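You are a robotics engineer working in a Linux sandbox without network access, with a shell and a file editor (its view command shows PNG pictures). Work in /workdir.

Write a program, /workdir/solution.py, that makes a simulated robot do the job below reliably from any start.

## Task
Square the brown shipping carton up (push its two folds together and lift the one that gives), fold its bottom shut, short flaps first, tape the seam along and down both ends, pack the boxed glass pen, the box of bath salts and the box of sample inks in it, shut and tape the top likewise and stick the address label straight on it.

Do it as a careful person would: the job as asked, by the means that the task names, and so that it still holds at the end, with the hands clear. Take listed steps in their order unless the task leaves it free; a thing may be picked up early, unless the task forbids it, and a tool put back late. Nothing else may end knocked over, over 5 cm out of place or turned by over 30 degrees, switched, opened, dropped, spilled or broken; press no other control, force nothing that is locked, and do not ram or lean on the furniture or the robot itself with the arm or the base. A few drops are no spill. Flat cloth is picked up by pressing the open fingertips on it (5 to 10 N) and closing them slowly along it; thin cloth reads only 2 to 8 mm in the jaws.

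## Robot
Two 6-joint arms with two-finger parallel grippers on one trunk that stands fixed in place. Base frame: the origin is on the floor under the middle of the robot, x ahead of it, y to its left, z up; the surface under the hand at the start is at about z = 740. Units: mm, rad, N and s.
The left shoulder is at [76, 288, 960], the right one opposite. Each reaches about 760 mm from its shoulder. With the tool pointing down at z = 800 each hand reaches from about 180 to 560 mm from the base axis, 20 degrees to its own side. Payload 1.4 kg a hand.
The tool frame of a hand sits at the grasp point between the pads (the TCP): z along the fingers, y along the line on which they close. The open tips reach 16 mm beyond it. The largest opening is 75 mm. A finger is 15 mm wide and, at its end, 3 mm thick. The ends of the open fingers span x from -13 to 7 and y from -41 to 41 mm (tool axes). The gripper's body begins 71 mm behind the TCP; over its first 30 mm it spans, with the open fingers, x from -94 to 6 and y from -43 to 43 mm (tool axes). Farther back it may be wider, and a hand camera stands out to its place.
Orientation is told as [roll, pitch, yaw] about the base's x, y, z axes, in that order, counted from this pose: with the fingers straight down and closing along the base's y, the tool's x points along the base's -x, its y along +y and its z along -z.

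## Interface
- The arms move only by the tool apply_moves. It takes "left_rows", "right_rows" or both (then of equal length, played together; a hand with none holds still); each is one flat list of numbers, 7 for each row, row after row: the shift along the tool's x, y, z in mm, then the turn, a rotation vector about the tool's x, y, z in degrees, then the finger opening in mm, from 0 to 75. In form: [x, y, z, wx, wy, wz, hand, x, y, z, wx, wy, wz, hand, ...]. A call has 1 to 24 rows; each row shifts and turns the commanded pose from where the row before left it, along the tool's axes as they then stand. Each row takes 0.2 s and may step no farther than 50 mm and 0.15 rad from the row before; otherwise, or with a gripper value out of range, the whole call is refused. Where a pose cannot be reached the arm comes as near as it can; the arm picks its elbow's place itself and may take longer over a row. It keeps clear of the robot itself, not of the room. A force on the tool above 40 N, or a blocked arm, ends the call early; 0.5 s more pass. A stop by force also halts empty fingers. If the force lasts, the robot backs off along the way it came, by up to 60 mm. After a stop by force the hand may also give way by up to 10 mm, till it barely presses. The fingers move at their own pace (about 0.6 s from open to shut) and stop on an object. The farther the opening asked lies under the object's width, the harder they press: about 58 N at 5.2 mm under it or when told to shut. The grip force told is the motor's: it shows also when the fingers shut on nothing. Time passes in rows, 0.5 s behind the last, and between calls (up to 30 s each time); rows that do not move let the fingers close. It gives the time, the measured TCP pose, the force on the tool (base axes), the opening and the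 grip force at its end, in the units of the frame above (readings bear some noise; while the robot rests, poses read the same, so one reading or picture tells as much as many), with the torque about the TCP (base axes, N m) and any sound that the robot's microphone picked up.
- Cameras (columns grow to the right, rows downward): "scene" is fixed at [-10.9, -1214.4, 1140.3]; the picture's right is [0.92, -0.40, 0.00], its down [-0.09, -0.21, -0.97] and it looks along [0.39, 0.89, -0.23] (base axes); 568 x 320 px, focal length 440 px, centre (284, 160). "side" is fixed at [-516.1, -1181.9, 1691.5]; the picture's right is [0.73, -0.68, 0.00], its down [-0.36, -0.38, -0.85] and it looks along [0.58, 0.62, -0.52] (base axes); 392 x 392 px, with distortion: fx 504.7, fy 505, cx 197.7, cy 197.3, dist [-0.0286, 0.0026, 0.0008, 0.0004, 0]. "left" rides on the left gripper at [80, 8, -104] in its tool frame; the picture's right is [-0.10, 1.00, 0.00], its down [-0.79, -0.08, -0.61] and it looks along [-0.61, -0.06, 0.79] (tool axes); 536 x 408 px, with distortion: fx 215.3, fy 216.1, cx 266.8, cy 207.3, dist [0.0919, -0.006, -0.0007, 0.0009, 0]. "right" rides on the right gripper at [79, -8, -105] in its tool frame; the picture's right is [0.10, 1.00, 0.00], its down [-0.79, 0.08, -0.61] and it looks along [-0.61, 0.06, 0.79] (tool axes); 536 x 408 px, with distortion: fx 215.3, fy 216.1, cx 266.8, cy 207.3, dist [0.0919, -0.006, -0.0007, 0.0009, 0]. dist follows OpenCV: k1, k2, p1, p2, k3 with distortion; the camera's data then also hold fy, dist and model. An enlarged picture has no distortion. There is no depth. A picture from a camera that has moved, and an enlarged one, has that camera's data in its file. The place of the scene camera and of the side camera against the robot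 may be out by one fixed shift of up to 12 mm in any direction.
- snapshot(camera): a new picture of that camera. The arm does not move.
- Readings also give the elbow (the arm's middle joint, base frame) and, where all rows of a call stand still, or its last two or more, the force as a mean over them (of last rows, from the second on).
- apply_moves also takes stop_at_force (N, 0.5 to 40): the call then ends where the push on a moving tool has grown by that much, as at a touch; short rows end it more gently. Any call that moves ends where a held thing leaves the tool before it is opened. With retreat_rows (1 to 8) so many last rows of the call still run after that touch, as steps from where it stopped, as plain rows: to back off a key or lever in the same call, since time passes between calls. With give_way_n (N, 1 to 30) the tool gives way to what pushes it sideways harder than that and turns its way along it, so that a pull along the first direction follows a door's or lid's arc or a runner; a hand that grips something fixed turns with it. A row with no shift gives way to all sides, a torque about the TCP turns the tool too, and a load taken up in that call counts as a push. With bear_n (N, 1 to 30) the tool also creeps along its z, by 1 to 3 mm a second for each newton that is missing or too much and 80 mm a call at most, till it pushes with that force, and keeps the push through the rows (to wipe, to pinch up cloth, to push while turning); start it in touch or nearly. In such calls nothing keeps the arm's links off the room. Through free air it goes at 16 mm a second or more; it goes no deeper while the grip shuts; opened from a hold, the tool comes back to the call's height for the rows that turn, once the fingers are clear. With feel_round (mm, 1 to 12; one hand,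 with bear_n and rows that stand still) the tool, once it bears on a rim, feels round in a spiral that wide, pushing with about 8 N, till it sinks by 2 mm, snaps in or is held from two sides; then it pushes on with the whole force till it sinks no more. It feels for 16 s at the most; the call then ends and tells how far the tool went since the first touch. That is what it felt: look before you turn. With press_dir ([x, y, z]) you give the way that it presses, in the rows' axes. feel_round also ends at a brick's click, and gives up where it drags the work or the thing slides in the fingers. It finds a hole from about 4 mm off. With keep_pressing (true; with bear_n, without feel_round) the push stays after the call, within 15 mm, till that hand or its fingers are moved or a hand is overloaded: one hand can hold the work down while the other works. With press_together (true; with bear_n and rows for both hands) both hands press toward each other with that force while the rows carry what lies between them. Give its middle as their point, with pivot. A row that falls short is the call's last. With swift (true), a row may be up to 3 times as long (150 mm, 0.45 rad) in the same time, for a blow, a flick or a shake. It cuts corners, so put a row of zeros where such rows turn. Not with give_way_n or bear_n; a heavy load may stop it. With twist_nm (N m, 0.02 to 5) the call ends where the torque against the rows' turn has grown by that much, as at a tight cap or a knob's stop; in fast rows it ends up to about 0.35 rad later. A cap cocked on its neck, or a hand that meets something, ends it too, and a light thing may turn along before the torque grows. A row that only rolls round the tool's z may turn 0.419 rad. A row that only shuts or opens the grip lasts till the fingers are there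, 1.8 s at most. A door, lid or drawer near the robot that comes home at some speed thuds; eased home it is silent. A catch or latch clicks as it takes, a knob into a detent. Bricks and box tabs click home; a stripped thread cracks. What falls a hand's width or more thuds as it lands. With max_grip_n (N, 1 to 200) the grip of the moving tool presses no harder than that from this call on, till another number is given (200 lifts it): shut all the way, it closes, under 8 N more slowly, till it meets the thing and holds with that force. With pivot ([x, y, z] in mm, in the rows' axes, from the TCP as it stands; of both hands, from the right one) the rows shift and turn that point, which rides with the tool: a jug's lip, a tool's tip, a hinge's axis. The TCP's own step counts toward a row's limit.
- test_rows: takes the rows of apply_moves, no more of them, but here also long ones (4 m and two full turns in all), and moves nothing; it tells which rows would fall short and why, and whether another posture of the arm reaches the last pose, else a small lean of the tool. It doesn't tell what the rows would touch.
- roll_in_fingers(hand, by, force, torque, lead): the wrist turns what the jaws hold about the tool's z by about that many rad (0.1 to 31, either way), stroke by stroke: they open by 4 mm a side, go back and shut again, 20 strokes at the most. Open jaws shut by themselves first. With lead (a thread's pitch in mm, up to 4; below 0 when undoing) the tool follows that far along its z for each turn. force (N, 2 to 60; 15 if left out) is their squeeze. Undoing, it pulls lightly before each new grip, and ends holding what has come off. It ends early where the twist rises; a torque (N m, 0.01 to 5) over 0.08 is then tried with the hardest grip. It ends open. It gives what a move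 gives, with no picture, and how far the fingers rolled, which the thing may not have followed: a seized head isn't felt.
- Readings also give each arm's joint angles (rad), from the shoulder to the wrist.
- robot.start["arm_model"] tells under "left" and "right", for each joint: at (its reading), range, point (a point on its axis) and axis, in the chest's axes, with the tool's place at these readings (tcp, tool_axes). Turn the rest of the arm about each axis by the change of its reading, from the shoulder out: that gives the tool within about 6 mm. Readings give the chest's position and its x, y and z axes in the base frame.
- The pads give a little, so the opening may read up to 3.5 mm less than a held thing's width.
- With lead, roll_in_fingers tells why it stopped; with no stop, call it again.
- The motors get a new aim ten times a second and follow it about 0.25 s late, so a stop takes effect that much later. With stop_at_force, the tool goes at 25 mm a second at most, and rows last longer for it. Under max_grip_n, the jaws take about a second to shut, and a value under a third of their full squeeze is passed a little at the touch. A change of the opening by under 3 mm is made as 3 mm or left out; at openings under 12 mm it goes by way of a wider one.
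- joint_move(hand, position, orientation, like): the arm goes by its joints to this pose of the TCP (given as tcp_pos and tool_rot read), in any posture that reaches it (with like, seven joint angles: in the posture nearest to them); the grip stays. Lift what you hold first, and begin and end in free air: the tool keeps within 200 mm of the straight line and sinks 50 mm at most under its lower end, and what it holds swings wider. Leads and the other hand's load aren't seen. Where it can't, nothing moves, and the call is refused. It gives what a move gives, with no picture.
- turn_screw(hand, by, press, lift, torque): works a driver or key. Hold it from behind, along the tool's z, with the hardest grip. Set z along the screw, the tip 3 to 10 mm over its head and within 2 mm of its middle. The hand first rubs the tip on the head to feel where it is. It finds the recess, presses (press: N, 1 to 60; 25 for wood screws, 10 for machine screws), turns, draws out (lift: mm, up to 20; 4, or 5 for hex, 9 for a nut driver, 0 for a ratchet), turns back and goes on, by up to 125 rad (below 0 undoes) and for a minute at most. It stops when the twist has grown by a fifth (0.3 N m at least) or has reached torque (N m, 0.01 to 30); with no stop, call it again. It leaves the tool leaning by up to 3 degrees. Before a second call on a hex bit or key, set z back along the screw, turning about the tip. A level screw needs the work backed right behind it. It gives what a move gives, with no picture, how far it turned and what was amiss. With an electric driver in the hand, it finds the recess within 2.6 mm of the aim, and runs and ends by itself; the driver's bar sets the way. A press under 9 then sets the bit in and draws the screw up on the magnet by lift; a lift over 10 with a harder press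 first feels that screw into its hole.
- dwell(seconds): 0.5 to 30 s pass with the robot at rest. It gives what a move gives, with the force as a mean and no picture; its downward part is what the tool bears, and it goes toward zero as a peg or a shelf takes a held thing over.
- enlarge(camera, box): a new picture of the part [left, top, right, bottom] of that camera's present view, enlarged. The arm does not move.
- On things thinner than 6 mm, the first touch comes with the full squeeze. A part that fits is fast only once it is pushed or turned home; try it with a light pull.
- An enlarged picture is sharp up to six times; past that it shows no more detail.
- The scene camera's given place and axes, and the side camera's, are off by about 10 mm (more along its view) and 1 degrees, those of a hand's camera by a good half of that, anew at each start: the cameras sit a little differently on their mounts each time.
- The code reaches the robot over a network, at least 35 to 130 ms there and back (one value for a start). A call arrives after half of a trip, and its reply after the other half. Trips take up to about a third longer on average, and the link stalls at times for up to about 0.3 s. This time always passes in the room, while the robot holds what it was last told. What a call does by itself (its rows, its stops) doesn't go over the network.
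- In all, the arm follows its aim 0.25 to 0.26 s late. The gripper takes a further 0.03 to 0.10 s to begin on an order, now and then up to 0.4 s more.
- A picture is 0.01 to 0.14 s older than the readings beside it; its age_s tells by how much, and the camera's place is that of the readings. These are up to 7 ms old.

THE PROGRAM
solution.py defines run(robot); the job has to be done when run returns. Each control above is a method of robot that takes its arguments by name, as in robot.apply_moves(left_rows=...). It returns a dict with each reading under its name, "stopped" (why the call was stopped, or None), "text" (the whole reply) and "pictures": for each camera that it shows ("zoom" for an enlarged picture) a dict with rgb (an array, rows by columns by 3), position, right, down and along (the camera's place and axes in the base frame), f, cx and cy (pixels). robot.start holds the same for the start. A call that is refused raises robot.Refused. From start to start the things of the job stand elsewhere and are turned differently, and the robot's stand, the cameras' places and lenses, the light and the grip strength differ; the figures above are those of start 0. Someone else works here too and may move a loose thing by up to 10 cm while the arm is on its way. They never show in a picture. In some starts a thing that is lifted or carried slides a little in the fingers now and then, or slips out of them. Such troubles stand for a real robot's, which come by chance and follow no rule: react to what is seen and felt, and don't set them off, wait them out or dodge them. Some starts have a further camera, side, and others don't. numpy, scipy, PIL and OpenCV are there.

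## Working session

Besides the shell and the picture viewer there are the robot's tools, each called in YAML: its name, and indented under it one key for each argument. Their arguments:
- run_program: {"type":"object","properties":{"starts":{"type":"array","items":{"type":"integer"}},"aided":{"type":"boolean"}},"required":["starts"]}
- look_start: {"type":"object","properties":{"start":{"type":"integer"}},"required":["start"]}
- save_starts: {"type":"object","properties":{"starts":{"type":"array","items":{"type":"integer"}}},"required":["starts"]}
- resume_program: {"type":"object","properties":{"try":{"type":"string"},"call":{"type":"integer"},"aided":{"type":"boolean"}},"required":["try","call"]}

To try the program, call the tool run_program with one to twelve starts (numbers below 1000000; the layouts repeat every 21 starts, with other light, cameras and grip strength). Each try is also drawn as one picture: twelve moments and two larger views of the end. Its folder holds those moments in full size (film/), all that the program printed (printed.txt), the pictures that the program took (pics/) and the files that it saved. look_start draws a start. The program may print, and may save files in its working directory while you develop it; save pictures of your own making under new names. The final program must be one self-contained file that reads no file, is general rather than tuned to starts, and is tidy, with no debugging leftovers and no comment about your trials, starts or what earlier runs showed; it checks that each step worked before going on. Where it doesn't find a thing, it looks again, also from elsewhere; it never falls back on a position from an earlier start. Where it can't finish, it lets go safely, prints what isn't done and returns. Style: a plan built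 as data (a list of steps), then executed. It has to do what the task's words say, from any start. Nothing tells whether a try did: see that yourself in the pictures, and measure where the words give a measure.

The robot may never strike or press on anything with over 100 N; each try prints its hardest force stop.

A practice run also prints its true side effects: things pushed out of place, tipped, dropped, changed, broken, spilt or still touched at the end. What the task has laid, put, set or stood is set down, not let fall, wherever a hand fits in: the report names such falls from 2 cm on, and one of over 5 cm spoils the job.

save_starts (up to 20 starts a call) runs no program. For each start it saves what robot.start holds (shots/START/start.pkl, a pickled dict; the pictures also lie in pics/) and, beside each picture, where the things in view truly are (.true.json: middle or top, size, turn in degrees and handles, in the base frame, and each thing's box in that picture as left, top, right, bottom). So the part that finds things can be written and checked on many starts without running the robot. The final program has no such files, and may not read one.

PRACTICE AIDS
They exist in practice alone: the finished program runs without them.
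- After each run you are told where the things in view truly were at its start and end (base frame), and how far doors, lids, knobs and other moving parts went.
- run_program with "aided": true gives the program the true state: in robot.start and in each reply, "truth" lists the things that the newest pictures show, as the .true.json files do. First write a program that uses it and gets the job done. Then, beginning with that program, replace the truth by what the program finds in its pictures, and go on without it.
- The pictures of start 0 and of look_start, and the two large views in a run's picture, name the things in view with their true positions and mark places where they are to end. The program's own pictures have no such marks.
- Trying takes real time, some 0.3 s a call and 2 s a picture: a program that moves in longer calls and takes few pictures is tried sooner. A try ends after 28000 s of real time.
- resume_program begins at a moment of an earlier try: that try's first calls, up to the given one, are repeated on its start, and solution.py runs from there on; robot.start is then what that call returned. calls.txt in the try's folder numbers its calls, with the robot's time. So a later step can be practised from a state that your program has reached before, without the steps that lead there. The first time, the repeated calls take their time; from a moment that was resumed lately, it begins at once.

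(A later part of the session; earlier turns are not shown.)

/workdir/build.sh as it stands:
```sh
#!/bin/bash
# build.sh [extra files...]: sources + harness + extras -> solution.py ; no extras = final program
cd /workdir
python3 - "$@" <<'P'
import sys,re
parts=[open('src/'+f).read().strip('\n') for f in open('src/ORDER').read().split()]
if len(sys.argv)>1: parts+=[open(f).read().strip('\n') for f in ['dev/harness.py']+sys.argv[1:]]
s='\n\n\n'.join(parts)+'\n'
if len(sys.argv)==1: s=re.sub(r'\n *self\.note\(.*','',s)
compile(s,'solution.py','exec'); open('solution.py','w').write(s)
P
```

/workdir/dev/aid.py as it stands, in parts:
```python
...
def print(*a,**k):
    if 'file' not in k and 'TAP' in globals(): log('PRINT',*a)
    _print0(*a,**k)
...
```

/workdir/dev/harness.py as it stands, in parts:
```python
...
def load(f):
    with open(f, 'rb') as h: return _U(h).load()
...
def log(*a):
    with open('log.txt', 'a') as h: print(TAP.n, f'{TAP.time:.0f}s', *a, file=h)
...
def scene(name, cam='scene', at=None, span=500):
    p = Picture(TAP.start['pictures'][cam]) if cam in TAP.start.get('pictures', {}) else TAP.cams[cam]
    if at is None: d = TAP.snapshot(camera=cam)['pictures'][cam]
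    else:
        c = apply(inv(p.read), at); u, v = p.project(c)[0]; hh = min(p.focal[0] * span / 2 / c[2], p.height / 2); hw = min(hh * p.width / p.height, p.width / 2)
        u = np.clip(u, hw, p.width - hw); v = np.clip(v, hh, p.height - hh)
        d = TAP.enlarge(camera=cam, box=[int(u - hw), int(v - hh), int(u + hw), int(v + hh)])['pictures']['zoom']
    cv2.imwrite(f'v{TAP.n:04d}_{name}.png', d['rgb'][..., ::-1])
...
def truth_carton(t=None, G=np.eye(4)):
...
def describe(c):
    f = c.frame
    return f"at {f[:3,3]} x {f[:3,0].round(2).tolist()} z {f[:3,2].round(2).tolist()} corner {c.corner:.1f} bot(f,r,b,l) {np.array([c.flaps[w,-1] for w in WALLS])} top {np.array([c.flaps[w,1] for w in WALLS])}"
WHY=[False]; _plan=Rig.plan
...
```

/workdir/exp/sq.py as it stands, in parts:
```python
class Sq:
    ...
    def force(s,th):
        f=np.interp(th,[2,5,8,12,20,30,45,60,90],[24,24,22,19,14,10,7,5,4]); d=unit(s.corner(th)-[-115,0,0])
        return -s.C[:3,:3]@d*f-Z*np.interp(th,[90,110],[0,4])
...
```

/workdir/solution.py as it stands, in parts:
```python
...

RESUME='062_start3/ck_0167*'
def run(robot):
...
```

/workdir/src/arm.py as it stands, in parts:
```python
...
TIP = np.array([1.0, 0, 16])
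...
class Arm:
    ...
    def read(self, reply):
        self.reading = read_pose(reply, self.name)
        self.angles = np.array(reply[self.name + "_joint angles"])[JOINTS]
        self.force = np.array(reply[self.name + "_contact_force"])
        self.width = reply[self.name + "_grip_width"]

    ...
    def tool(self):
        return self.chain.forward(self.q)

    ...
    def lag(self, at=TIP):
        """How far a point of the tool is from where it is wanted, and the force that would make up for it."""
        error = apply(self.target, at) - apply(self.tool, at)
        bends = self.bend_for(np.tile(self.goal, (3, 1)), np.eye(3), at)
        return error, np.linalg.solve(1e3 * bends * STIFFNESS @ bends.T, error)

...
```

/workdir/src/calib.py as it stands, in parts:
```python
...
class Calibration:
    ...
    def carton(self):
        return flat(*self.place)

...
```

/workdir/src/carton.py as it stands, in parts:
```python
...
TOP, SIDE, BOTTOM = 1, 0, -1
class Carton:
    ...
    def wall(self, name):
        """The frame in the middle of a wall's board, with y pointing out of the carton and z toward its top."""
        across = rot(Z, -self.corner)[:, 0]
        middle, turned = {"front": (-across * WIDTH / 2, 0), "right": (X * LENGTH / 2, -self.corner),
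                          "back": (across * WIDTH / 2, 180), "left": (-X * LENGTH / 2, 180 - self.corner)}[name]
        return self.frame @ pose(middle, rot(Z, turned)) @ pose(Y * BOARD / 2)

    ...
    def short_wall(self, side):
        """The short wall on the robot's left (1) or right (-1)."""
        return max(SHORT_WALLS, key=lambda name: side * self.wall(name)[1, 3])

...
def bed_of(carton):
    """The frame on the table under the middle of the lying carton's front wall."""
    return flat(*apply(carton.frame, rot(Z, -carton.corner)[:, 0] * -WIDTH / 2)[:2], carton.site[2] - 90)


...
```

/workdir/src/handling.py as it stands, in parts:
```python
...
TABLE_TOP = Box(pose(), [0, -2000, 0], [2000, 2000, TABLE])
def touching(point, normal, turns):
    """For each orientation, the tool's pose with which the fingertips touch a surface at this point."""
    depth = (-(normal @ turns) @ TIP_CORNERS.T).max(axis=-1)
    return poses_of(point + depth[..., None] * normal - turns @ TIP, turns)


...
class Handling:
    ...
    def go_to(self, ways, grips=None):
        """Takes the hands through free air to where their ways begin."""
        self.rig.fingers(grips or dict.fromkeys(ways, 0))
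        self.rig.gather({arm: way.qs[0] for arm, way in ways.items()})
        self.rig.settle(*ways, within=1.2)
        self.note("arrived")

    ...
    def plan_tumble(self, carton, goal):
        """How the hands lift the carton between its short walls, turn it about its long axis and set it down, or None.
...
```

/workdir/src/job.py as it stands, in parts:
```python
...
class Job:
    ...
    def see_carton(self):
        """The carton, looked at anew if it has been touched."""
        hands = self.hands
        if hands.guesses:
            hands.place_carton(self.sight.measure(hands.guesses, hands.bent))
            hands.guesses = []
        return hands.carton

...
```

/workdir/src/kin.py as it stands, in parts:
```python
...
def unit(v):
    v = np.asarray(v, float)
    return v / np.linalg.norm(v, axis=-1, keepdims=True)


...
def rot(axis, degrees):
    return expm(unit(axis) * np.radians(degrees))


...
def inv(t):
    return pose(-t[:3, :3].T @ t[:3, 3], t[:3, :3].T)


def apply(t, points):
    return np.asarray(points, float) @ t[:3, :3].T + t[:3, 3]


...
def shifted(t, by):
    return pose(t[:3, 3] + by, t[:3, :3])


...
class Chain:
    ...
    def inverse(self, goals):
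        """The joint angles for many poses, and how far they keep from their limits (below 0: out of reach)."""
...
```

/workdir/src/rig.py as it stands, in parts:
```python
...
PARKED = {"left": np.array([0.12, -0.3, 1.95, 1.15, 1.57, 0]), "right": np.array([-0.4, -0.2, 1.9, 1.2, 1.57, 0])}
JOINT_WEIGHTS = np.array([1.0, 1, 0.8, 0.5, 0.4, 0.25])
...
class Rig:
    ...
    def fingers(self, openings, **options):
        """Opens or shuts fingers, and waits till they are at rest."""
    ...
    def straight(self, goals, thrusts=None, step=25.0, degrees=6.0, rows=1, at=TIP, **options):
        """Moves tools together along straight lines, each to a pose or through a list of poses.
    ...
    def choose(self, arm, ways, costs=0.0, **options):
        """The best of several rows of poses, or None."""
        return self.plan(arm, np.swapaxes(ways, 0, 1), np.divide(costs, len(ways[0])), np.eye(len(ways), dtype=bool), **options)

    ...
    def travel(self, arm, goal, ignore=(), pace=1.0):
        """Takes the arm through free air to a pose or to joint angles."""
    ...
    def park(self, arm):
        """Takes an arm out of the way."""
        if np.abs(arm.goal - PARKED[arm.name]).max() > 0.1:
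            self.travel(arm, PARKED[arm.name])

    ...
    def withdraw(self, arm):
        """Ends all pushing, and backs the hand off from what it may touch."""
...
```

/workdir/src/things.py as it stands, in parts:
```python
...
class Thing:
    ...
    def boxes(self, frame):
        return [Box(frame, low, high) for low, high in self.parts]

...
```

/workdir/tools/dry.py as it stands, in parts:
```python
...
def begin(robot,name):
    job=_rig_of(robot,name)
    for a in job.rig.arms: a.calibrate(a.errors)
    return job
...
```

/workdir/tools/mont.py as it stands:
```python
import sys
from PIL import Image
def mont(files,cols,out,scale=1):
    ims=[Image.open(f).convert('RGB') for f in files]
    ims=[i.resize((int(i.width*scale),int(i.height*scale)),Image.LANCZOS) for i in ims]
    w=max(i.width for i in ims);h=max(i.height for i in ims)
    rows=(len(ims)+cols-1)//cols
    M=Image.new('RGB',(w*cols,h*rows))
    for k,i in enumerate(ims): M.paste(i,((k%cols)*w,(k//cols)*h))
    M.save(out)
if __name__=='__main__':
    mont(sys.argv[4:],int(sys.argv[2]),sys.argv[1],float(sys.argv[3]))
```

resume_program:
  try: "062_start3"
  call: 167
  aided: true

```text
start 3: the program ran to its end; ended at 439 s after 57 calls; force stops 0; side effects: po carton left is still touched; picture: runs/064_start3/film.png
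truly, at the start (base frame, mm): boxed glass pen middle [348.0, 189.0, 756.0], turned -84.0 degrees; brown shipping carton inside top [477.0, -71.0, 818.0], turned -98.0 degrees; box of bath salts middle [451.0, 241.0, 760.0], turned 109.0 degrees; box of sample inks middle [539.0, 208.0, 762.0], turned 90.0 degrees; address label middle [657.0, 123.0, 815.0], turned -100.0 degrees; brown shipping carton back bottom flap middle [414.0, -214.0, 751.0], turned to 0.0 degrees (shut 90.0, open 0.0); brown shipping carton front bottom flap middle [433.0, -65.0, 742.0], turned to 0.0 degrees (shut 90.0, open 0.0); brown shipping carton left bottom flap middle [442.0, -26.0, 748.0], turned to 0.0 degrees (shut 90.0, open 0.0); brown shipping carton back wall middle [507.0, -226.0, 751.0], turned to 178.0 degrees (shut 90.0, open 0.0); brown shipping carton left wall middle [531.0, -38.0, 748.0], turned to 2.0 degrees (shut 90.0, open 0.0); brown shipping carton back top flap middle [600.0, -238.0, 751.0], turned to 0.0 degrees (shut 90.0, open 0.0); brown shipping carton front top flap middle [619.0, -90.0, 742.0], turned to 0.0 degrees (shut 90.0, open 0.0); brown shipping carton left top flap middle [621.0, -49.0, 748.0], turned to 0.0 degrees (shut 90.0, open 0.0); label feeder middle [682.0, 119.0, 777.0], turned -100.0 degrees
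truly, at the end (base frame, mm): brown shipping carton middle [432.0, -139.0, 742.0], turned -95.0 degrees; boxed glass pen middle [355.0, 424.0, 756.0], turned 90.0 degrees; box of bath salts middle [451.0, 241.0, 760.0], turned 109.0 degrees; box of sample inks middle [539.0, 208.0, 762.0], turned 90.0 degrees; address label middle [657.0, 123.0, 815.0], turned -100.0 degrees; brown shipping carton left wall middle [439.0, -59.0, 810.0], turned to 61.0 degrees (shut 90.0, open 0.0); brown shipping carton right wall middle [420.0, -291.0, 808.0], turned to 61.0 degrees (shut 90.0, open 0.0); brown shipping carton right bottom flap middle [330.0, -284.0, 808.0], turned to 0.0 degrees (shut 90.0, open 0.0); brown shipping carton left bottom flap middle [349.0, -51.0, 810.0], turned to 0.0 degrees (shut 90.0, open 0.0); brown shipping carton left top flap middle [528.0, -66.0, 810.0], turned to 0.0 degrees (shut 90.0, open 0.0); brown shipping carton right top flap middle [510.0, -298.0, 808.0], turned to 0.1 degrees (shut 90.0, open 0.0); brown shipping carton back wall middle [426.0, -211.0, 877.0], turned to 119.0 degrees (shut 90.0, open 0.0); brown shipping carton back bottom flap middle [333.0, -204.0, 877.0], turned to 0.0 degrees (shut 90.0, open 0.0); brown shipping carton front bottom flap middle [339.0, -131.0, 742.0], turned to 0.0 degrees (shut 90.0, open 0.0); brown shipping carton back top flap middle [520.0, -218.0, 877.0], turned to 0.0 degrees (shut 90.0, open 0.0); brown shipping carton front top flap middle [526.0, -146.0, 742.0], turned to 0.2 degrees (shut 90.0, open 0.0)
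truly, parts that move: brown shipping carton back bottom flap turns from 90 (shut) to 0 (open) degrees: 0 at the start, 0 to 0 on the way, 0 at the end; brown shipping carton front bottom flap turns from 90 (shut) to 0 (open) degrees: 0 at the start, 0 to 0 on the way, 0 at the end; brown shipping carton left bottom flap turns from 90 (shut) to 0 (open) degrees: 0 at the start, 0 to 0 on the way, 0 at the end; brown shipping carton back wall turns from 90 (shut) to 0 (open) degrees: 178 at the start, 87.4 to 178 on the way, 119 at the end; brown shipping carton left wall turns from 90 (shut) to 0 (open) degrees: 2 at the start, 2 to 92.6 on the way, 61 at the end; brown shipping carton back top flap turns from 90 (shut) to 0 (open) degrees: 0 at the start, 0 to 0 on the way, 0 at the end; brown shipping carton front top flap turns from 90 (shut) to 0 (open) degrees: 0 at the start, 0 to 0.2 on the way, 0.2 at the end; brown shipping carton left top flap turns from 90 (shut) to 0 (open) degrees: 0 at the start, 0 to 0 on the way, 0 at the end
```

```bash
cd /workdir && cat runs/064_start3/log.txt | grep -v arrived | cut -c1-220
```

```text
167 0s -35 0 -30 none ['left']
167 0s -20 0 -21 none ['left']
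167 0s -8 0 -12 none ['left']
167 0s 4 0 -4 none ['left']
167 0s 14 0 4 none []
167 0s 24 0 12 none []
167 0s 34 0 21 none ['right']
167 0s 34 15 30 none ['right']
175 365s 24 15 | left -30 | r moved [ -7.3  11.  -18.6] lagF [-0.1 -6.7  1.1] F [ 0.2 -1.2 -0.6] | l moved [ -1.9 -15.4  -1.5] lagF [ 0.3  6.2 -1.9] F [-0.7  2.   3.9]
177 366s     [400.8, -195.7, -12.8] up-0.00 c60.6 [0,
177 366s 14 15 -21 none ['left']
177 366s 4 15 -12 none ['left']
177 366s -8 15 -4 none ['left']
177 366s -20 15 4 none ['left']
177 366s -35 15 12 none ['left']
177 366s -35 27 21 none ['left']
177 366s -20 27 30 none ['left']
177 366s -8 27 -30 none ['left']
177 366s 4 27 -21 none ['left']
177 366s 14 27 -12 none ['left']
177 366s 24 27 -4 none ['left']
177 366s 34 27 4 none ['left']
182 377s 34 38 | left 12 | r moved [  2.8  -0.5 -14.9] lagF [-3.4 -3.8 -2.3] F [-1.6 -1.1  3.1] | l moved [ 3.6 -4.2 -4.9] lagF [ 0.3  1.3 -1.9] F [-4.3  7.   7.2]
184 379s     [398.5, -191.1, -15.8] up-0.00 c61.9 [0,
189 387s 24 38 | left 21 | r moved [  3.6  -2.1 -17.8] lagF [-1.7 -1.5 -3.5] F [-0.8 -2.9  2.4] | l moved [ 1.8 -2.2 -3. ] lagF [ 1.4 -0.3 -2.9] F [-2.6  8.4  9.3]
191 389s     [403.2, -190.7, -15.3] up-0.00 c62.0 [0,
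195 396s   >>  ['the right forearm leant on something, up to 5 N']
195 396s 14 38 | left 30 | r moved [  4.   -2.3 -18.1] lagF [-1.4 -0.6 -2.8] F [ 0.4 -1.   2.2] | l moved [-0.8 -2.7 -2.1] lagF [ 2.6 -2.1 -3.6] F [-2.4  9.5  9.8]
196 398s   >> stopped in row 4 (right hand): the arm was blocked; the commanded pose is now the measured one ['the right forearm leant on something, up to 10 N']
196 398s 14 38 a move has been stopped short
200 402s 4 38 -30 none ['left']
205 414s -8 38 | left -21 | r moved [  6.5  -2.2 -17.5] lagF [-2.7 -1.1 -2. ] F [ 0.4 -2.6  0.7] | l moved [-0.4 -8.5 -4.7] lagF [ 2.9 -0.5 -3.5] F [1.8 4.4 6.9]
206 416s   >> stopped in row 4 (right hand): the arm was blocked (forearm on something outside); the commanded pose is now the measured one ['the right forearm leant on something, up to 17 N']
206 416s -8 38 a move has been stopped short
215 428s -20 38 | left -12 | r moved [  5.1  -5.7 -19.1] lagF [-1.   1.4 -3. ] F [ 0.  -5.5  1.2] | l moved [ 0.4 -5.  -2.2] lagF [ 2.5 -2.6 -4.9] F [-2.4  8.9  9.6]
217 430s     [428.0, -180.1, -6.3] up-0.00 c61.9 [0,0
222 437s -35 38 | left -4 | r moved [ -3.4  12.  -12.4] lagF [-0.8 -5.3 -2.9] F [-1.7 -4.4  1.6] | l moved [ -2.3 -11.6  -2.2] lagF [ 1.6  0.9 -1.9] F [-2.   5.7  7.5]
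224 438s     [430.4, -174.9, -4.1] up0.00 c61.0 [0,0,
```

```bash
cd /workdir && cat > exp/fric.py <<'E'
RESUME='062_start3/ck_0049_s4*'
def run(robot):
    global JOB
    job=JOB=begin(robot,RESUME); rig=job.rig; a=rig.right; l=rig.left; c=job.hands.carton
    def best(a,spot,x,y,grip):
        turns=np.array([rot(Z,r)@Rotation.align_vectors([-Z],[unit([np.tan(np.radians(x)),s*np.tan(np.radians(y)),1])])[0].as_matrix() for r in range(0,360,15) for s in (1,-1)])
        P=touching(spot,Z,turns); ways=np.array([[shifted(p,22*Z),p] for p in P]); qs,_=a.chain.inverse(P)
        return rig.choose(a,ways,np.linalg.norm((qs-a.goal)*JOINT_WEIGHTS,axis=1),touched=[[TABLE_TOP,*c.boxes()]]*2,ignore=('table','carton'),room=2,grip=grip)
    rig.park(a); bed=bed_of(c)
    w=best(l,apply(bed,[-40,0,10]),-15,0,75); rig.travel(l,w.qs[0]); rig.straight({l:w.poses[[1,1]]},{l:[0*Z,-14*Z]},rows=2)
    spot=apply(bed,[150,-25,12]); log(spot); D=unit(np.cross(Z,spot-a.chain.points[0]))
    tests=[(0,x,y) for y in (0,12,25,38) for x in ((-25,-10,4,16,28,40) if y in (0,25) else (40,28,16,4,-10,-25))]+[(75,x,0) for x in (-25,-10,4,16,28,40)]+[(75,4,12),(75,4,25),(8,4,0),(8,4,25)]
    for grip,x,y in tests:
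        if a.grip!=grip: rig.fingers({a:grip})
        w=best(a,spot,x,y,grip)
        if w is None: log(grip,x,y,'none'); continue
        try:
            rig.travel(a,w.qs[0]); p=w.poses[1]
            rig.straight({a:[p,p]},{a:[0*Z,-7*Z]},rows=2)
            out=[]; p0=apply(a.tool,TIP); l0=apply(l.tool,TIP)
            for d in (14,-14):
                rig.straight({a:shifted(p,d*D)},{a:-7*Z},step=5)
                out+=[(apply(a.tool,TIP)-p0)@D,a.lag()[1]@D,a.force@D,a.force[2]]
            log(grip,x,y,np.array(out),'span %.0f'%(out[0]-out[4]),'mu %.2f'%((out[1]-out[5])/14),'read %.2f'%((out[6]-out[2])/(out[3]+out[7])),'left',apply(l.tool,TIP)-l0)
            rig.straight({a:[a.tool,shifted(a.tool,22*Z)]},rows=2)
        except Trouble as t: log(grip,x,y,t); rig.withdraw(a)
E
./build.sh dev/aid.py exp/fric.py
```

```text
(no output)
```

resume_program:
  try: "062_start3"
  call: 49
  aided: true

```text
start 3: the program crashed; ended at 118 s after 1 calls; force stops 0; side effects: none; picture: runs/065_start3/film.png
truly, at the start (base frame, mm): boxed glass pen middle [348.0, 189.0, 756.0], turned -84.0 degrees; brown shipping carton inside top [477.0, -71.0, 818.0], turned -98.0 degrees; box of bath salts middle [451.0, 241.0, 760.0], turned 109.0 degrees; box of sample inks middle [539.0, 208.0, 762.0], turned 90.0 degrees; address label middle [657.0, 123.0, 815.0], turned -100.0 degrees; brown shipping carton back bottom flap middle [414.0, -214.0, 751.0], turned to 0.0 degrees (shut 90.0, open 0.0); brown shipping carton front bottom flap middle [433.0, -65.0, 742.0], turned to 0.0 degrees (shut 90.0, open 0.0); brown shipping carton left bottom flap middle [442.0, -26.0, 748.0], turned to 0.0 degrees (shut 90.0, open 0.0); brown shipping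 carton back wall middle [507.0, -226.0, 751.0], turned to 178.0 degrees (shut 90.0, open 0.0); brown shipping carton left wall middle [531.0, -38.0, 748.0], turned to 2.0 degrees (shut 90.0, open 0.0); brown shipping carton back top flap middle [600.0, -238.0, 751.0], turned to 0.0 degrees (shut 90.0, open 0.0); brown shipping carton front top flap middle [619.0, -90.0, 742.0], turned to 0.0 degrees (shut 90.0, open 0.0); brown shipping carton left top flap middle [621.0, -49.0, 748.0], turned to 0.0 degrees (shut 90.0, open 0.0); label feeder middle [682.0, 119.0, 777.0], turned -100.0 degrees
truly, at the end (base frame, mm): boxed glass pen middle [348.0, 189.0, 756.0], turned -84.0 degrees; brown shipping carton inside top [477.0, -71.0, 818.0], turned -98.0 degrees; box of bath salts middle [451.0, 241.0, 760.0], turned 109.0 degrees; box of sample inks middle [539.0, 208.0, 762.0], turned 90.0 degrees; address label middle [657.0, 123.0, 815.0], turned -100.0 degrees; brown shipping carton left bottom flap middle [442.0, -26.0, 748.0], turned to 0.0 degrees (shut 90.0, open 0.0); brown shipping carton left wall middle [531.0, -38.0, 748.0], turned to 2.0 degrees (shut 90.0, open 0.0); brown shipping carton front bottom flap middle [433.0, -65.0, 742.0], turned to 0.0 degrees (shut 90.0, open 0.0); brown shipping carton right bottom flap middle [412.0, -254.0, 744.0], turned to -0.0 degrees (shut 90.0, open 0.0); brown shipping carton back bottom flap middle [414.0, -214.0, 751.0], turned to 0.0 degrees (shut 90.0, open 0.0); label feeder middle [682.0, 119.0, 777.0], turned -100.0 degrees; brown shipping carton left top flap middle [621.0, -49.0, 748.0], turned to 0.0 degrees (shut 90.0, open 0.0); red tape gun middle [497.0, -537.0, 769.0], turned -1.0 degrees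; brown shipping carton front top flap middle [619.0, -90.0, 742.0], turned to 0.0 degrees (shut 90.0, open 0.0); brown shipping carton back wall middle [507.0, -226.0, 751.0], turned to 178.0 degrees (shut 90.0, open 0.0); brown shipping carton back top flap middle [600.0, -238.0, 751.0], turned to 0.0 degrees (shut 90.0, open 0.0)
truly, parts that move: brown shipping carton back bottom flap turns from 90 (shut) to 0 (open) degrees: 0 at the start, 0 to 0 on the way, 0 at the end; brown shipping carton front bottom flap turns from 90 (shut) to 0 (open) degrees: 0 at the start, 0 to 0 on the way, 0 at the end; brown shipping carton left bottom flap turns from 90 (shut) to 0 (open) degrees: 0 at the start, 0 to 0 on the way, 0 at the end; brown shipping carton back wall turns from 90 (shut) to 0 (open) degrees: 178 at the start, 178 to 178 on the way, 178 at the end; brown shipping carton left wall turns from 90 (shut) to 0 (open) degrees: 2 at the start, 2 to 2 on the way, 2 at the end; brown shipping carton back top flap turns from 90 (shut) to 0 (open) degrees: 0 at the start, 0 to 0 on the way, 0 at the end; brown shipping carton front top flap turns from 90 (shut) to 0 (open) degrees: 0 at the start, 0 to 0 on the way, 0 at the end; brown shipping carton left top flap turns from 90 (shut) to 0 (open) degrees: 0 at the start, 0 to 0 on the way, 0 at the end
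Traceback (most recent call last):
  File "solution.py", line 3093, in run
    w=best(l,apply(bed,[-40,0,10]),-15,0,75); rig.travel(l,w.qs[0]); rig.straight({l:w.poses[[1,1]]},{l:[0*Z,-14*Z]},rows=2)
                                                           ^^^^
AttributeError: 'NoneType' object has no attribute 'qs'
```

```bash
cd /workdir && cat runs/065_start3/log.txt | grep -v arrived | cut -c1-220
```

```text
cat: runs/065_start3/log.txt: No such file or directory
```

```bash
cd /workdir && cat tools/lib.py tools/dry.py tools/dr.sh
```

```text
import pickle,sys,glob,json,os
for _f in open('/workdir/src/ORDER').read().split(): exec(compile(open('/workdir/src/'+_f).read(),_f,'exec'))
exec(open('/workdir/dev/harness.py').read())
class FakeRobot:
    class Refused(Exception): pass
    def __init__(s,n): s.start=pickle.load(open(f'/workdir/shots/{n}/start.pkl','rb'))
def truth_of(n):
    return {SHORT(t['name']):t for f in glob.glob(f'/workdir/shots/{n}/pics/*.true.json') for t in json.load(open(f))['things']}
def carton_of(t):
    if 'c' in t: return flat(*t['c']['centre'][:2],t['c']['yaw'])
    w=t.get('c_back_wall') or t['c_right_wall']; yaw=heading(-np.array(w['axis']))-90
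    T=flat(*w['pivot'][:2],yaw); return T@pose([-265 if 'c_back_wall' in t else -115,0,0])
_J=Job; exec(open('/workdir/exp/common.py').read()); Job=_J
"""dry run of solution.py (dev build) on an ideal robot with stubbed sight: python3 tools/dry.py START [why]"""
import sys,pickle,os,glob,time,json
os.environ['OMP_NUM_THREADS']=os.environ['OPENBLAS_NUM_THREADS']='1'
import numpy as np
N=int(sys.argv[1]); os.makedirs(f'/tmp/dry/{N}',exist_ok=True); os.chdir(f'/tmp/dry/{N}'); open('log.txt','w')
exec(compile(open('/workdir/solution.py').read(),'solution.py','exec'))
RESUME=max(f for f in glob.glob('/workdir/runs/*/ck_*_s3.pkl') if int(f.split('_start')[1].split('/')[0])%21==N)[14:]; STOP_AFTER=int(os.environ.get('STOP',99))
SWEPT=[]
class Dry:
    class Refused(Exception): pass
    def __init__(s,n): s.start=pickle.load(open(f'/workdir/shots/0/start.pkl','rb')); s.start.pop('truth',None); s.t=0
    def reply(s):
        r=dict(stopped=None,text='heard: rip, snap',time=s.t)
        for a in JOB.rig.arms:
            m=a.goal-a.offset(a.goal,a.errors); m=m-a.sag(m); T=a.motors.forward(m); j=np.zeros(7); j[JOINTS]=m
            r.update({a.name+'_tcp_pos':T[:3,3],a.name+'_tool_rot':Rotation.from_matrix(T[:3,:3]@DOWN.T).as_euler('xyz'),a.name+'_joint angles':j,a.name+'_contact_force':np.zeros(3),a.name+'_torque':np.zeros(3),a.name+'_grip_width':a.grip or (TAKING[0].width if TAKING else JOB.carrying.loads[a].width if a in JOB.carrying.loads else 0)})
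            c,rad=a.balls(a.goal); low=c[0,:,2]-rad<TABLE+70; SWEPT.append((getattr(JOB,'next',0),a.name,c[0][low],rad[low]))
        return r
    def apply_moves(s,**k): s.t+=.5+.2*len(k.get('left_rows') or k.get('right_rows'))/7; return s.reply()
    def joint_move(s,**k): return s.reply()
    def dwell(s,seconds): s.t+=seconds; return s.reply()
    def snapshot(s,camera): return dict(stopped=None,text='',pictures={camera:s.start['pictures'][camera]})
TAKING=[]
@wrap_method(Carrying,'take')
def _(real,self,arm,thing,grasp):
    TAKING[:]=[thing]; log('  take',arm.name,thing.name,thing.frame[:2,3],round(heading(thing.frame[:,0])),'tool z',(thing.frame@grasp)[:3,2].round(2).tolist())
    try: real(self,arm,thing,grasp)
    finally: TAKING.clear()
@wrap_method(Carrying,'set_down')
def _(real,self,arm,frame): log('  put',frame[:2,3],round(heading(frame[:,0]))); real(self,arm,frame)
@wrap_method(Rig,'watch')
def _(real,self,arm,points,*a):
    p=real(self,arm,points,*a); s=p.shows(points).mean()
    if s<.95: log('  poor view',arm.name,round(s,2),a)
    return p
_rig_of=begin
def begin(robot,name):
    job=_rig_of(robot,name)
    for a in job.rig.arms: a.calibrate(a.errors)
    return job
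RNG=np.random.default_rng(N)
def _measure(self,guesses,flaps=()):
    for arm in self.rig.arms: self.rig.watch(arm,guesses[0].corners(),(290,400),(40,75))
    c=guesses[0]; c=c.at(c.site+RNG.normal(0,[4,4,1.5])); log('  seen',brief(c)); return c
Sight.measure=_measure; Sight.relook=lambda s,a,t:True; Sight.grasp_of=lambda s,a,t:None; Sight.inside=lambda *a:True
_taped=Sight.taped; Sight.taped=lambda s,c:(_taped(s,c),True)[1]
found_near=lambda th,ps,f,r:f
record=lambda *a,**k:None
if len(sys.argv)>2: WHY[0]=True
DRY=True; t0=time.time(); d=Dry(N); run(d); print(N,'dry: robot s',round(d.t),'cpu s',round(time.time()-t0)); pickle.dump((SWEPT,JOB.sites),open('swept.pkl','wb'))
#!/bin/bash
# dr.sh N... : dry runs, two at a time, short report
cd /workdir
printf "%s\n" "$@" | xargs -P 2 -I{} sh -c 'timeout 550 python3 tools/dry.py {} why > /tmp/dry_{}.txt 2>&1'
for n in "$@"; do echo "[$n] $(grep -o "sites .*" /tmp/dry/$n/log.txt)"; uniq /tmp/dry_$n.txt | tail -${T:-5} | cut -c1-170; done
```

```bash
cd /workdir && cat > /tmp/t.py <<'E'
exec(open('/workdir/tools/lib.py').read())
d=load('/workdir/runs/062_start3/ck_0049_s4.pkl'); job=d['job']; rig=job.rig; a=rig.right; l=rig.left; c=job.hands.carton; WHY[0]='print'
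def best(a,spot,x,y,grip):
    turns=np.array([rot(Z,r)@Rotation.align_vectors([-Z],[unit([np.tan(np.radians(x)),s*np.tan(np.radians(y)),1])])[0].as_matrix() for r in range(0,360,15) for s in (1,-1)])
    P=touching(spot,Z,turns); ways=np.array([[shifted(p,22*Z),p] for p in P]); qs,_=a.chain.inverse(P)
    return rig.choose(a,ways,np.linalg.norm((qs-a.goal)*JOINT_WEIGHTS,axis=1),touched=[[TABLE_TOP,*c.boxes()]]*2,ignore=('table','carton'),room=2,grip=grip)
a.goal=PARKED['right']; bed=bed_of(c); print(bed, c.corner)
for z in (10,12,14): print(best(l,apply(bed,[-40,0,z]),-15,0,75) is not None)
l.goal=best(l,apply(bed,[-40,0,14]),-15,0,75).qs[1]
spot=apply(bed,[150,-25,13])
for y in (0,12,25,38): print([best(a,spot,x,y,0) is not None for x in (-25,-10,4,16,28,40)])
E
python3 /tmp/t.py
```

```text
[[ -0.1   1.    0.  526.2]
 [ -1.   -0.1   0.  -76.4]
 [  0.    0.    1.  740. ]
 [  0.    0.    0.    1. ]] 2
  no plan left 2 layers: 0:reach(-6) 1:reach(-6)
False
  no plan left 2 layers: 0:reach(-6) 1:reach(-6)
False
  no plan left 2 layers: 0:reach(-6) 1:reach(-6)
False
  no plan left 2 layers: 0:reach(-6) 1:reach(-6)Traceback (most recent call last):
  File "/tmp/t.py", line 9, in <module>
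    l.goal=best(l,apply(bed,[-40,0,14]),-15,0,75).qs[1]
           ^^^^^^^^^^^^^^^^^^^^^^^^^^^^^^^^^^^^^^^^^
AttributeError: 'NoneType' object has no attribute 'qs'
```

```bash
cd /workdir && sed -i 's/apply(bed,\[-40,0,z\]),-15/apply(bed,[-20,-85,z]),-15/; s/apply(bed,\[-40,0,14\])/apply(bed,[-20,-85,10])/; s/\[150,-25,13\]/[160,-85,12]/' /tmp/t.py && python3 /tmp/t.py | tail -12
```

```text
[[ -0.1   1.    0.  526.2]
 [ -1.   -0.1   0.  -76.4]
 [  0.    0.    1.  740. ]
 [  0.    0.    0.    1. ]] 2
True
True
True
[True, True, True, True, True, True]
[True, True, True, True, True, True]
[True, True, True, True, True, True]
[True, True, True, True, True, True]
```

```bash
cd /workdir && sed -i 's/apply(bed,\[-40,0,10\])/apply(bed,[-20,-80,9])/; s/\[150,-25,12\]/[160,-85,10]/' exp/fric.py && ./build.sh dev/aid.py exp/fric.py
```

```text
(no output)
```

resume_program:
  try: "062_start3"
  call: 49
  aided: true

```text
start 3: the program ran to its end; ended at 385 s after 176 calls; force stops 0; side effects: po carton left is still touched; po carton left bottom is still touched; picture: runs/066_start3/film.png
truly, at the start (base frame, mm): boxed glass pen middle [348.0, 189.0, 756.0], turned -84.0 degrees; brown shipping carton inside top [477.0, -71.0, 818.0], turned -98.0 degrees; box of bath salts middle [451.0, 241.0, 760.0], turned 109.0 degrees; box of sample inks middle [539.0, 208.0, 762.0], turned 90.0 degrees; address label middle [657.0, 123.0, 815.0], turned -100.0 degrees; brown shipping carton back bottom flap middle [414.0, -214.0, 751.0], turned to 0.0 degrees (shut 90.0, open 0.0); brown shipping carton front bottom flap middle [433.0, -65.0, 742.0], turned to 0.0 degrees (shut 90.0, open 0.0); brown shipping carton left bottom flap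 middle [442.0, -26.0, 748.0], turned to 0.0 degrees (shut 90.0, open 0.0); brown shipping carton back wall middle [507.0, -226.0, 751.0], turned to 178.0 degrees (shut 90.0, open 0.0); brown shipping carton left wall middle [531.0, -38.0, 748.0], turned to 2.0 degrees (shut 90.0, open 0.0); brown shipping carton back top flap middle [600.0, -238.0, 751.0], turned to 0.0 degrees (shut 90.0, open 0.0); brown shipping carton front top flap middle [619.0, -90.0, 742.0], turned to 0.0 degrees (shut 90.0, open 0.0); brown shipping carton left top flap middle [621.0, -49.0, 748.0], turned to 0.0 degrees (shut 90.0, open 0.0); label feeder middle [682.0, 119.0, 777.0], turned -100.0 degrees
truly, at the end (base frame, mm): brown shipping carton middle [530.0, -79.0, 742.0], turned -98.0 degrees; boxed glass pen middle [348.0, 189.0, 756.0], turned -84.0 degrees; brown shipping carton inside top [481.0, -73.0, 818.0], turned -98.0 degrees; box of bath salts middle [451.0, 241.0, 760.0], turned 109.0 degrees; box of sample inks middle [539.0, 208.0, 762.0], turned 90.0 degrees; address label middle [657.0, 123.0, 815.0], turned -100.0 degrees; brown shipping carton left bottom flap middle [447.0, -27.0, 748.0], turned to 0.3 degrees (shut 90.0, open 0.0); brown shipping carton front bottom flap middle [437.0, -67.0, 742.0], turned to -0.0 degrees (shut 90.0, open 0.0); brown shipping carton back bottom flap middle [417.0, -215.0, 751.0], turned to 0.5 degrees (shut 90.0, open 0.0); brown shipping carton left wall middle [536.0, -40.0, 748.0], turned to 2.0 degrees (shut 90.0, open 0.0); brown shipping carton back wall middle [510.0, -228.0, 751.0], turned to 178.0 degrees (shut 90.0, open 0.0); brown shipping carton left top flap middle [625.0, -52.0, 748.0], turned to 0.0 degrees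 (shut 90.0, open 0.0); brown shipping carton front top flap middle [623.0, -92.0, 742.0], turned to -0.0 degrees (shut 90.0, open 0.0); brown shipping carton back top flap middle [603.0, -241.0, 751.0], turned to 0.0 degrees (shut 90.0, open 0.0); label feeder middle [682.0, 119.0, 777.0], turned -100.0 degrees; red tape gun middle [497.0, -537.0, 769.0], turned -1.0 degrees
truly, parts that move: brown shipping carton back bottom flap turns from 90 (shut) to 0 (open) degrees: 0 at the start, 0 to 0.7 on the way, 0.5 at the end; brown shipping carton front bottom flap turns from 90 (shut) to 0 (open) degrees: 0 at the start, 0 to 0 on the way, -0 at the end; brown shipping carton left bottom flap turns from 90 (shut) to 0 (open) degrees: 0 at the start, 0 to 0.4 on the way, 0.3 at the end; brown shipping carton back wall turns from 90 (shut) to 0 (open) degrees: 178 at the start, 178 to 178 on the way, 178 at the end; brown shipping carton left wall turns from 90 (shut) to 0 (open) degrees: 2 at the start, 2 to 2 on the way, 2 at the end; brown shipping carton back top flap turns from 90 (shut) to 0 (open) degrees: 0 at the start, 0 to 0 on the way, 0 at the end; brown shipping carton front top flap turns from 90 (shut) to 0 (open) degrees: 0 at the start, 0 to 0 on the way, -0 at the end; brown shipping carton left top flap turns from 90 (shut) to 0 (open) degrees: 0 at the start, 0 to 0 on the way, 0 at the end
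```

```bash
cd /workdir && cat runs/066_start3/log.txt | grep -v arrived | cut -c1-220
```

```text
52 122s [ 420.9 -223.8  750. ]
57 131s 0 -25 0 [ 1.8  5.3 -8.4  8.4 -1.3 -3.1  4.9  7.4] span 3 mu 0.60 read 0.84 left [-0.3  0.2 -1. ]
62 139s 0 -10 0 [ 0.8  4.  -4.8  9.9 -1.9 -2.2  4.7  8.1] span 3 mu 0.44 read 0.53 left [-0.2 -0.3  0.2]
67 146s 0 4 0 [ 2.   2.9 -4.6 12.7 -1.  -2.2  3.8  8.7] span 3 mu 0.36 read 0.40 left [0. 0. 0.]
72 153s 0 16 0 [ 1.2  2.3 -4.   8.7 -1.7 -2.5  2.5  7.2] span 3 mu 0.34 read 0.41 left [ 0.5 -0.3  0.5]
77 161s 0 28 0 [ 0.8  2.1 -2.9 10.3 -1.4 -3.4  4.8  8.8] span 2 mu 0.39 read 0.40 left [0. 0. 0.]
82 168s 0 40 0 [ 1.8  2.  -4.9 10.1 -1.6 -4.2  4.8 10.3] span 3 mu 0.45 read 0.48 left [ 0.2 -0.1  0. ]
87 176s 0 40 12 [ 2.6  1.9 -4.2  9.7 -0.6 -4.2  4.5 11.7] span 3 mu 0.43 read 0.41 left [0. 0. 0.]
92 183s 0 28 12 [ 1.4  2.1 -3.2 10.3 -1.8 -2.8  3.3  6.7] span 3 mu 0.35 read 0.38 left [0. 0. 0.]
97 190s 0 16 12 [ 1.   2.6 -4.3 12.4 -1.3 -2.4  2.  11.7] span 2 mu 0.36 read 0.26 left [ 0.4 -0.2  0. ]
102 198s 0 4 12 [ 1.8  3.2 -3.6  9.8 -1.5 -2.1  3.9  8.2] span 3 mu 0.38 read 0.42 left [-0.5  0.3 -0.5]
107 206s 0 -10 12 [ 1.4  4.5 -4.7  9.3 -0.5 -2.3  4.4  9.6] span 2 mu 0.49 read 0.48 left [0. 0. 0.]
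112 213s 0 -25 12 [ 0.   5.8 -6.4 10.1 -2.5 -3.3  4.9  7.4] span 2 mu 0.65 read 0.64 left [ 0.4 -0.2  0. ]
117 220s 0 -25 25 [ 1.7  5.8 -7.6  7.2 -1.3 -3.5  6.8  8.8] span 3 mu 0.67 read 0.90 left [0. 0. 0.]
122 228s 0 -10 25 [ 1.3  5.  -7.3  8.6 -1.6 -2.7  6.   8.1] span 3 mu 0.55 read 0.79 left [-0.6  0.4 -0.5]
127 236s 0 4 25 [ 0.9  4.3 -5.3  9.7 -2.1 -2.4  5.5  7.9] span 3 mu 0.48 read 0.61 left [ 0.4 -0.2  0. ]
132 244s 0 16 25 [ 1.9  3.7 -4.8  8.8 -1.2 -2.6  4.7  8.7] span 3 mu 0.45 read 0.54 left [0. 0. 0.]
137 251s 0 28 25 [ 2.   4.2 -5.7  9.9 -0.4 -2.5  4.4  7.6] span 2 mu 0.48 read 0.58 left [ 0.4 -0.2  0. ]
142 258s 0 40 25 [ 1.5  5.  -6.4  9.3 -8.8 -1.   1.9  8.2] span 10 mu 0.42 read 0.47 left [0. 0. 0.]
147 266s 0 40 38 [11.8  1.5 -1.9  5.5 -7.3 -1.3  3.7  7.2] span 19 mu 0.20 read 0.44 left [ 0.4 -0.2  0. ]
152 274s 0 28 38 [ 1.2  5.  -6.6  8.5 -1.8 -3.2  5.4  6.1] span 3 mu 0.59 read 0.83 left [0. 0. 0.]
157 281s 0 16 38 [ 1.   5.  -6.5  9.4 -1.6 -3.1  6.3  7.6] span 3 mu 0.58 read 0.75 left [0. 0. 0.]
162 288s 0 4 38 [ 2.8  4.8 -5.2  7.2 -0.9 -3.3  6.5  7.4] span 4 mu 0.58 read 0.80 left [-0.9 -0.7 -0.5]
167 296s 0 -10 38 [ 0.2  6.  -7.9  8.3 -2.8 -2.9  5.8  6.5] span 3 mu 0.64 read 0.93 left [0. 0. 0.]
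172 304s 0 -25 38 [ 4.2  5.5 -5.7  7.8 -2.7 -3.2  5.4  7.3] span 7 mu 0.62 read 0.74 left [0. 0. 0.]
178 313s 75 -25 0 [ 1.3  5.6 -6.1  9.  -2.3 -2.6  5.6  8.4] span 4 mu 0.58 read 0.68 left [0. 0. 0.]
183 321s 75 -10 0 [ 0.7  4.1 -4.5  9.3 -2.  -2.   4.3  8.1] span 3 mu 0.44 read 0.51 left [0. 0. 0.]
188 328s 75 4 0 [ 1.5  3.1 -5.4 13.9 -0.9 -2.   4.8  7.9] span 2 mu 0.37 read 0.46 left [0. 0. 0.]
193 335s 75 16 0 [ 2.4  2.2 -4.2 10.5 -0.  -2.7  2.4  8.5] span 2 mu 0.35 read 0.35 left [0. 0. 0.]
198 342s 75 28 0 [ 2.7  2.  -4.  11.4 -0.5 -3.1  4.5 10.2] span 3 mu 0.37 read 0.39 left [ 0.1 -0.   0. ]
203 350s 75 40 0 [ 1.6  2.  -4.2 14.2 -1.3 -4.1  7.4 10.3] span 3 mu 0.44 read 0.47 left [0. 0. 0.]
208 358s 75 4 12 [ 1.5  4.  -4.1 14.5 -1.5 -1.4  4.  14.1] span 3 mu 0.39 read 0.28 left [0. 0. 0.]
213 366s 75 4 25 [-0.   8.4 -6.3 23.1 -3.1  1.4  1.8 21.9] span 3 mu 0.50 read 0.18 left [-0.3  0.2 -0.2]
219 376s 8 4 0 [ 2.3  2.9 -4.3 15.7 -0.4 -2.3  3.7  9.4] span 3 mu 0.37 read 0.32 left [0. 0. 0.]
224 384s 8 4 25 [ 1.1  4.6 -5.5 10.8 -1.2 -2.3  5.1 10. ] span 2 mu 0.49 read 0.51 left [0. 0. 0.]
```

```bash
cd /workdir && cat > exp/tum.py <<'E'
RESUME='062_start3/ck_0167*'
def run(robot):
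    global JOB
    job=JOB=begin(robot,RESUME); rig=job.rig; hands=job.hands
    plan=job.plan_tumble(job.see_carton(),BOTTOM); ways,grips,pushes,end=plan; force=7
    def rep(tag):
        scene(tag,at=hands.carton.frame[:3,3]+30*Z,span=520); c=truth_carton(G=job.G)
        log(tag,describe(c)[:110],*[f"| {a.name[0]} on {apply(inv(c.wall(c.short_wall(a.side))),apply(a.tool,TIP))} n {(-c.wall(c.short_wall(a.side))[:3,1]@a.tool[:3,:3]).round(2).tolist()} e {apply(a.tool,TIP)-apply(a.target,TIP)} F {a.force.round()}" for a in rig.arms])
    hands.go_to(ways,grips)
    rig.straight({arm: shifted(way.poses[1], 2 * pushes[arm][1]) for arm, way in ways.items()}, rows=5)
    rig.straight({arm: way.poses[1] for arm, way in ways.items()}, {arm: force * pushes[arm][1] for arm in ways}, rows=4)
    rep('clamp')
    for k in range(2,len(ways[rig.left].poses)-1):
        rig.straight({arm: way.poses[k] for arm, way in ways.items()}, {arm: force * pushes[arm][k] for arm in ways}, step=12, degrees=3)
        rep(f'k{k}')
E
./build.sh dev/aid.py exp/tum.py
```

```text
(no output)
```

resume_program:
  try: "062_start3"
  call: 167
  aided: true

```text
start 3: the program ran to its end; ended at 385 s after 28 calls; force stops 0; side effects: po carton back is still touched; picture: runs/067_start3/film.png
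truly, at the start (base frame, mm): boxed glass pen middle [348.0, 189.0, 756.0], turned -84.0 degrees; brown shipping carton inside top [477.0, -71.0, 818.0], turned -98.0 degrees; box of bath salts middle [451.0, 241.0, 760.0], turned 109.0 degrees; box of sample inks middle [539.0, 208.0, 762.0], turned 90.0 degrees; address label middle [657.0, 123.0, 815.0], turned -100.0 degrees; brown shipping carton back bottom flap middle [414.0, -214.0, 751.0], turned to 0.0 degrees (shut 90.0, open 0.0); brown shipping carton front bottom flap middle [433.0, -65.0, 742.0], turned to 0.0 degrees (shut 90.0, open 0.0); brown shipping carton left bottom flap middle [442.0, -26.0, 748.0], turned to 0.0 degrees (shut 90.0, open 0.0); brown shipping carton back wall middle [507.0, -226.0, 751.0], turned to 178.0 degrees (shut 90.0, open 0.0); brown shipping carton left wall middle [531.0, -38.0, 748.0], turned to 2.0 degrees (shut 90.0, open 0.0); brown shipping carton back top flap middle [600.0, -238.0, 751.0], turned to 0.0 degrees (shut 90.0, open 0.0); brown shipping carton front top flap middle [619.0, -90.0, 742.0], turned to 0.0 degrees (shut 90.0, open 0.0); brown shipping carton left top flap middle [621.0, -49.0, 748.0], turned to 0.0 degrees (shut 90.0, open 0.0); label feeder middle [682.0, 119.0, 777.0], turned -100.0 degrees
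truly, at the end (base frame, mm): brown shipping carton middle [428.0, -178.0, 742.0], turned -88.0 degrees; boxed glass pen middle [355.0, 424.0, 756.0], turned 90.0 degrees; box of bath salts middle [451.0, 241.0, 760.0], turned 109.0 degrees; box of sample inks middle [539.0, 208.0, 762.0], turned 90.0 degrees; address label middle [657.0, 123.0, 815.0], turned -100.0 degrees; brown shipping carton left wall middle [424.0, -65.0, 819.0], turned to 87.2 degrees (shut 90.0, open 0.0); brown shipping carton right wall middle [433.0, -299.0, 819.0], turned to 87.2 degrees (shut 90.0, open 0.0); brown shipping carton left bottom flap middle [334.0, -69.0, 819.0], turned to 0.0 degrees (shut 90.0, open 0.0); brown shipping carton left top flap middle [514.0, -62.0, 819.0], turned to 0.0 degrees (shut 90.0, open 0.0); brown shipping carton back wall middle [428.0, -186.0, 895.0], turned to 92.8 degrees (shut 90.0, open 0.0); brown shipping carton right top flap middle [522.0, -295.0, 818.0], turned to 0.1 degrees (shut 90.0, open 0.0); brown shipping carton right bottom flap middle [343.0, -302.0, 818.0], turned to 0.0 degrees (shut 90.0, open 0.0); brown shipping carton back top flap middle [522.0, -182.0, 895.0], turned to 0.1 degrees (shut 90.0, open 0.0); brown shipping carton back bottom flap middle [335.0, -189.0, 895.0], turned to 0.1 degrees (shut 90.0, open 0.0); brown shipping carton front bottom flap middle [334.0, -182.0, 742.0], turned to 0.2 degrees (shut 90.0, open 0.0); brown shipping carton front top flap middle [522.0, -175.0, 742.0], turned to 1.0 degrees (shut 90.0, open 0.0)
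truly, parts that move: brown shipping carton back bottom flap turns from 90 (shut) to 0 (open) degrees: 0 at the start, 0 to 0.1 on the way, 0.1 at the end; brown shipping carton front bottom flap turns from 90 (shut) to 0 (open) degrees: 0 at the start, 0 to 0.2 on the way, 0.2 at the end; brown shipping carton left bottom flap turns from 90 (shut) to 0 (open) degrees: 0 at the start, 0 to 0 on the way, 0 at the end; brown shipping carton back wall turns from 90 (shut) to 0 (open) degrees: 178 at the start, 68.5 to 178 on the way, 92.8 at the end; brown shipping carton left wall turns from 90 (shut) to 0 (open) degrees: 2 at the start, 2 to 111.5 on the way, 87.2 at the end; brown shipping carton back top flap turns from 90 (shut) to 0 (open) degrees: 0 at the start, 0 to 0.1 on the way, 0.1 at the end; brown shipping carton front top flap turns from 90 (shut) to 0 (open) degrees: 0 at the start, 0 to 1.3 on the way, 1 at the end; brown shipping carton left top flap turns from 90 (shut) to 0 (open) degrees: 0 at the start, 0 to 0 on the way, 0 at the end
```

```bash
cd /workdir && cat runs/067_start3/log.txt | grep -v arrived | cut -c1-330; python3 tools/mont.py /tmp/m.png 4 0.6 runs/067_start3/v*.png
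```

```text
177 369s clamp at [ 415.7 -202.5  818.7] x [-0.08, -1.0, -0.0] z [1.0, -0.08, 0.0] corner 92.1 bot(f,r,b,l) [0. 0. 0. 0.] top | l on [-2.7  0.8 -1. ] n [-0.33, 0.01, 0.94] e [-2.1 -3.9  3.1] F [ 1.  5. -1.] | r on [ 3.2  1.6 -0.9] n [0.3, -0.52, 0.8] e [1.2 0.8 3.4] F [-1. -4. -1.]
179 370s k2 at [ 414.2 -202.   834.1] x [-0.06, -1.0, 0.01] z [1.0, -0.06, -0.02] corner 89.8 bot(f,r,b,l) [0. 0. 0. 0.] t | l on [-1.6  1.3 -0.6] n [-0.19, 0.01, 0.98] e [-5.1 -2.4 -3.3] F [-1.  7.  2.] | r on [ 4.8  1.9 -1.4] n [0.32, -0.55, 0.77] e [1.2 0.8 1. ] F [ 2. -6. -3.]
181 373s k3 at [ 416.2 -200.4  843.9] x [-0.06, -0.98, -0.21] z [1.0, -0.06, -0.03] corner 104.7 bot(f,r,b,l) [0. 0. 0. 0. | l on [-2.5  0.9 -3.2] n [-0.09, 0.01, 1.0] e [-5.  -7.4  5. ] F [-1.  2. -2.] | r on [45.5  0.5 -3.9] n [-0.0, -0.34, 0.94] e [-2.8  2.4 -3.4] F [-3. -0.  2.]
183 375s k4 at [ 415.7 -194.5  865.4] x [-0.11, -0.97, -0.23] z [0.98, -0.07, -0.19] corner 110.1 bot(f,r,b,l) [0. 0. 0. 0 | l on [-3.5  1.5 -3.6] n [-0.16, 0.02, 0.99] e [ 0.3 -6.1  7.9] F [-0.  4. -3.] | r on [46.9  2.1 -3.9] n [-0.04, -0.29, 0.95] e [-5.1  6.3 -6.8] F [ 1. -7. -4.]
185 376s k5 at [ 417.4 -187.3  863.8] x [-0.02, -0.92, -0.38] z [1.0, -0.02, -0.03] corner 111.5 bot(f,r,b,l) [0.  0.  0.1 | l on [ 0.5  1.4 -1.4] n [-0.03, 0.01, 1.0] e [-6.1 -9.2  4.7] F [ 2.  1. -4.] | r on [83.8 -1.7 -5.3] n [0.03, -0.4, 0.92] e [-6.7 11.3 -6.3] F [-0. -2. -2.]
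187 378s k6 at [ 415.  -187.   818.5] x [-0.01, -1.0, -0.0] z [1.0, -0.01, -0.0] corner 85.2 bot(f,r,b,l) [-0.   0.   0.1  | l on [-100.8    0.3    0.4] n [0.04, 0.02, 1.0] e [ -7.5 -14.4   8.1] F [-1.  0. -5.] | r on [ 92.4 -23.5   1.5] n [0.07, -0.44, 0.89] e [-7.6 13.8 -6.1] F [-0. -1. -2.]
189 380s k7 at [ 415.8 -186.8  818.5] x [-0.01, -1.0, -0.0] z [1.0, -0.01, -0.0] corner 85.3 bot(f,r,b,l) [-0.   0.   0.1  | l on [-102.4    4.8    1.8] n [0.03, 0.01, 1.0] e [ -5.3 -14.1   9.1] F [-6.  2.  2.] | r on [ 93.2 -27.3   6. ] n [0.23, -0.38, 0.89] e [-6.7 13.9 -4.6] F [-2.  1.  2.]
191 382s k8 at [ 418.  -184.2  818.5] x [0.01, -1.0, -0.0] z [1.0, 0.01, -0.0] corner 86.9 bot(f,r,b,l) [0.  0.  0.1 0. ]  | l on [-94.3   4.4   1.8] n [-0.02, 0.01, 1.0] e [ -4.6 -12.9   7.7] F [-2.  1.  1.] | r on [ 94.7 -26.4   7.2] n [0.17, -0.39, 0.91] e [-6.3 13.8  5.4] F [-1. -1.  5.]
193 384s k9 at [ 423.6 -181.8  818.5] x [0.04, -1.0, -0.0] z [1.0, 0.04, -0.0] corner 88.1 bot(f,r,b,l) [0.  0.  0.1 0. ]  | l on [-78.8   3.4   2. ] n [-0.05, 0.0, 1.0] e [ -2.3 -13.4   6.1] F [-3.  1.  2.] | r on [ 95.9 -25.    7.9] n [0.08, -0.41, 0.91] e [-1.3 12.7 23.5] F [-5.  2. 11.]
195 385s k10 at [ 429.2 -182.2  818.5] x [0.05, -1.0, -0.0] z [1.0, 0.05, -0.0] corner 87.2 bot(f,r,b,l) [0.2 0.  0.1 0. ]  | l on [-57.4   4.8  -3.2] n [-0.05, 0.02, 1.0] e [ -3.  -12.9   4.8] F [-2.  1.  3.] | r on [ 94.8 -25.6   7.2] n [0.04, -0.42, 0.9] e [ 4.5 11.4 42.7] F [-7.  2. 15.]
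```

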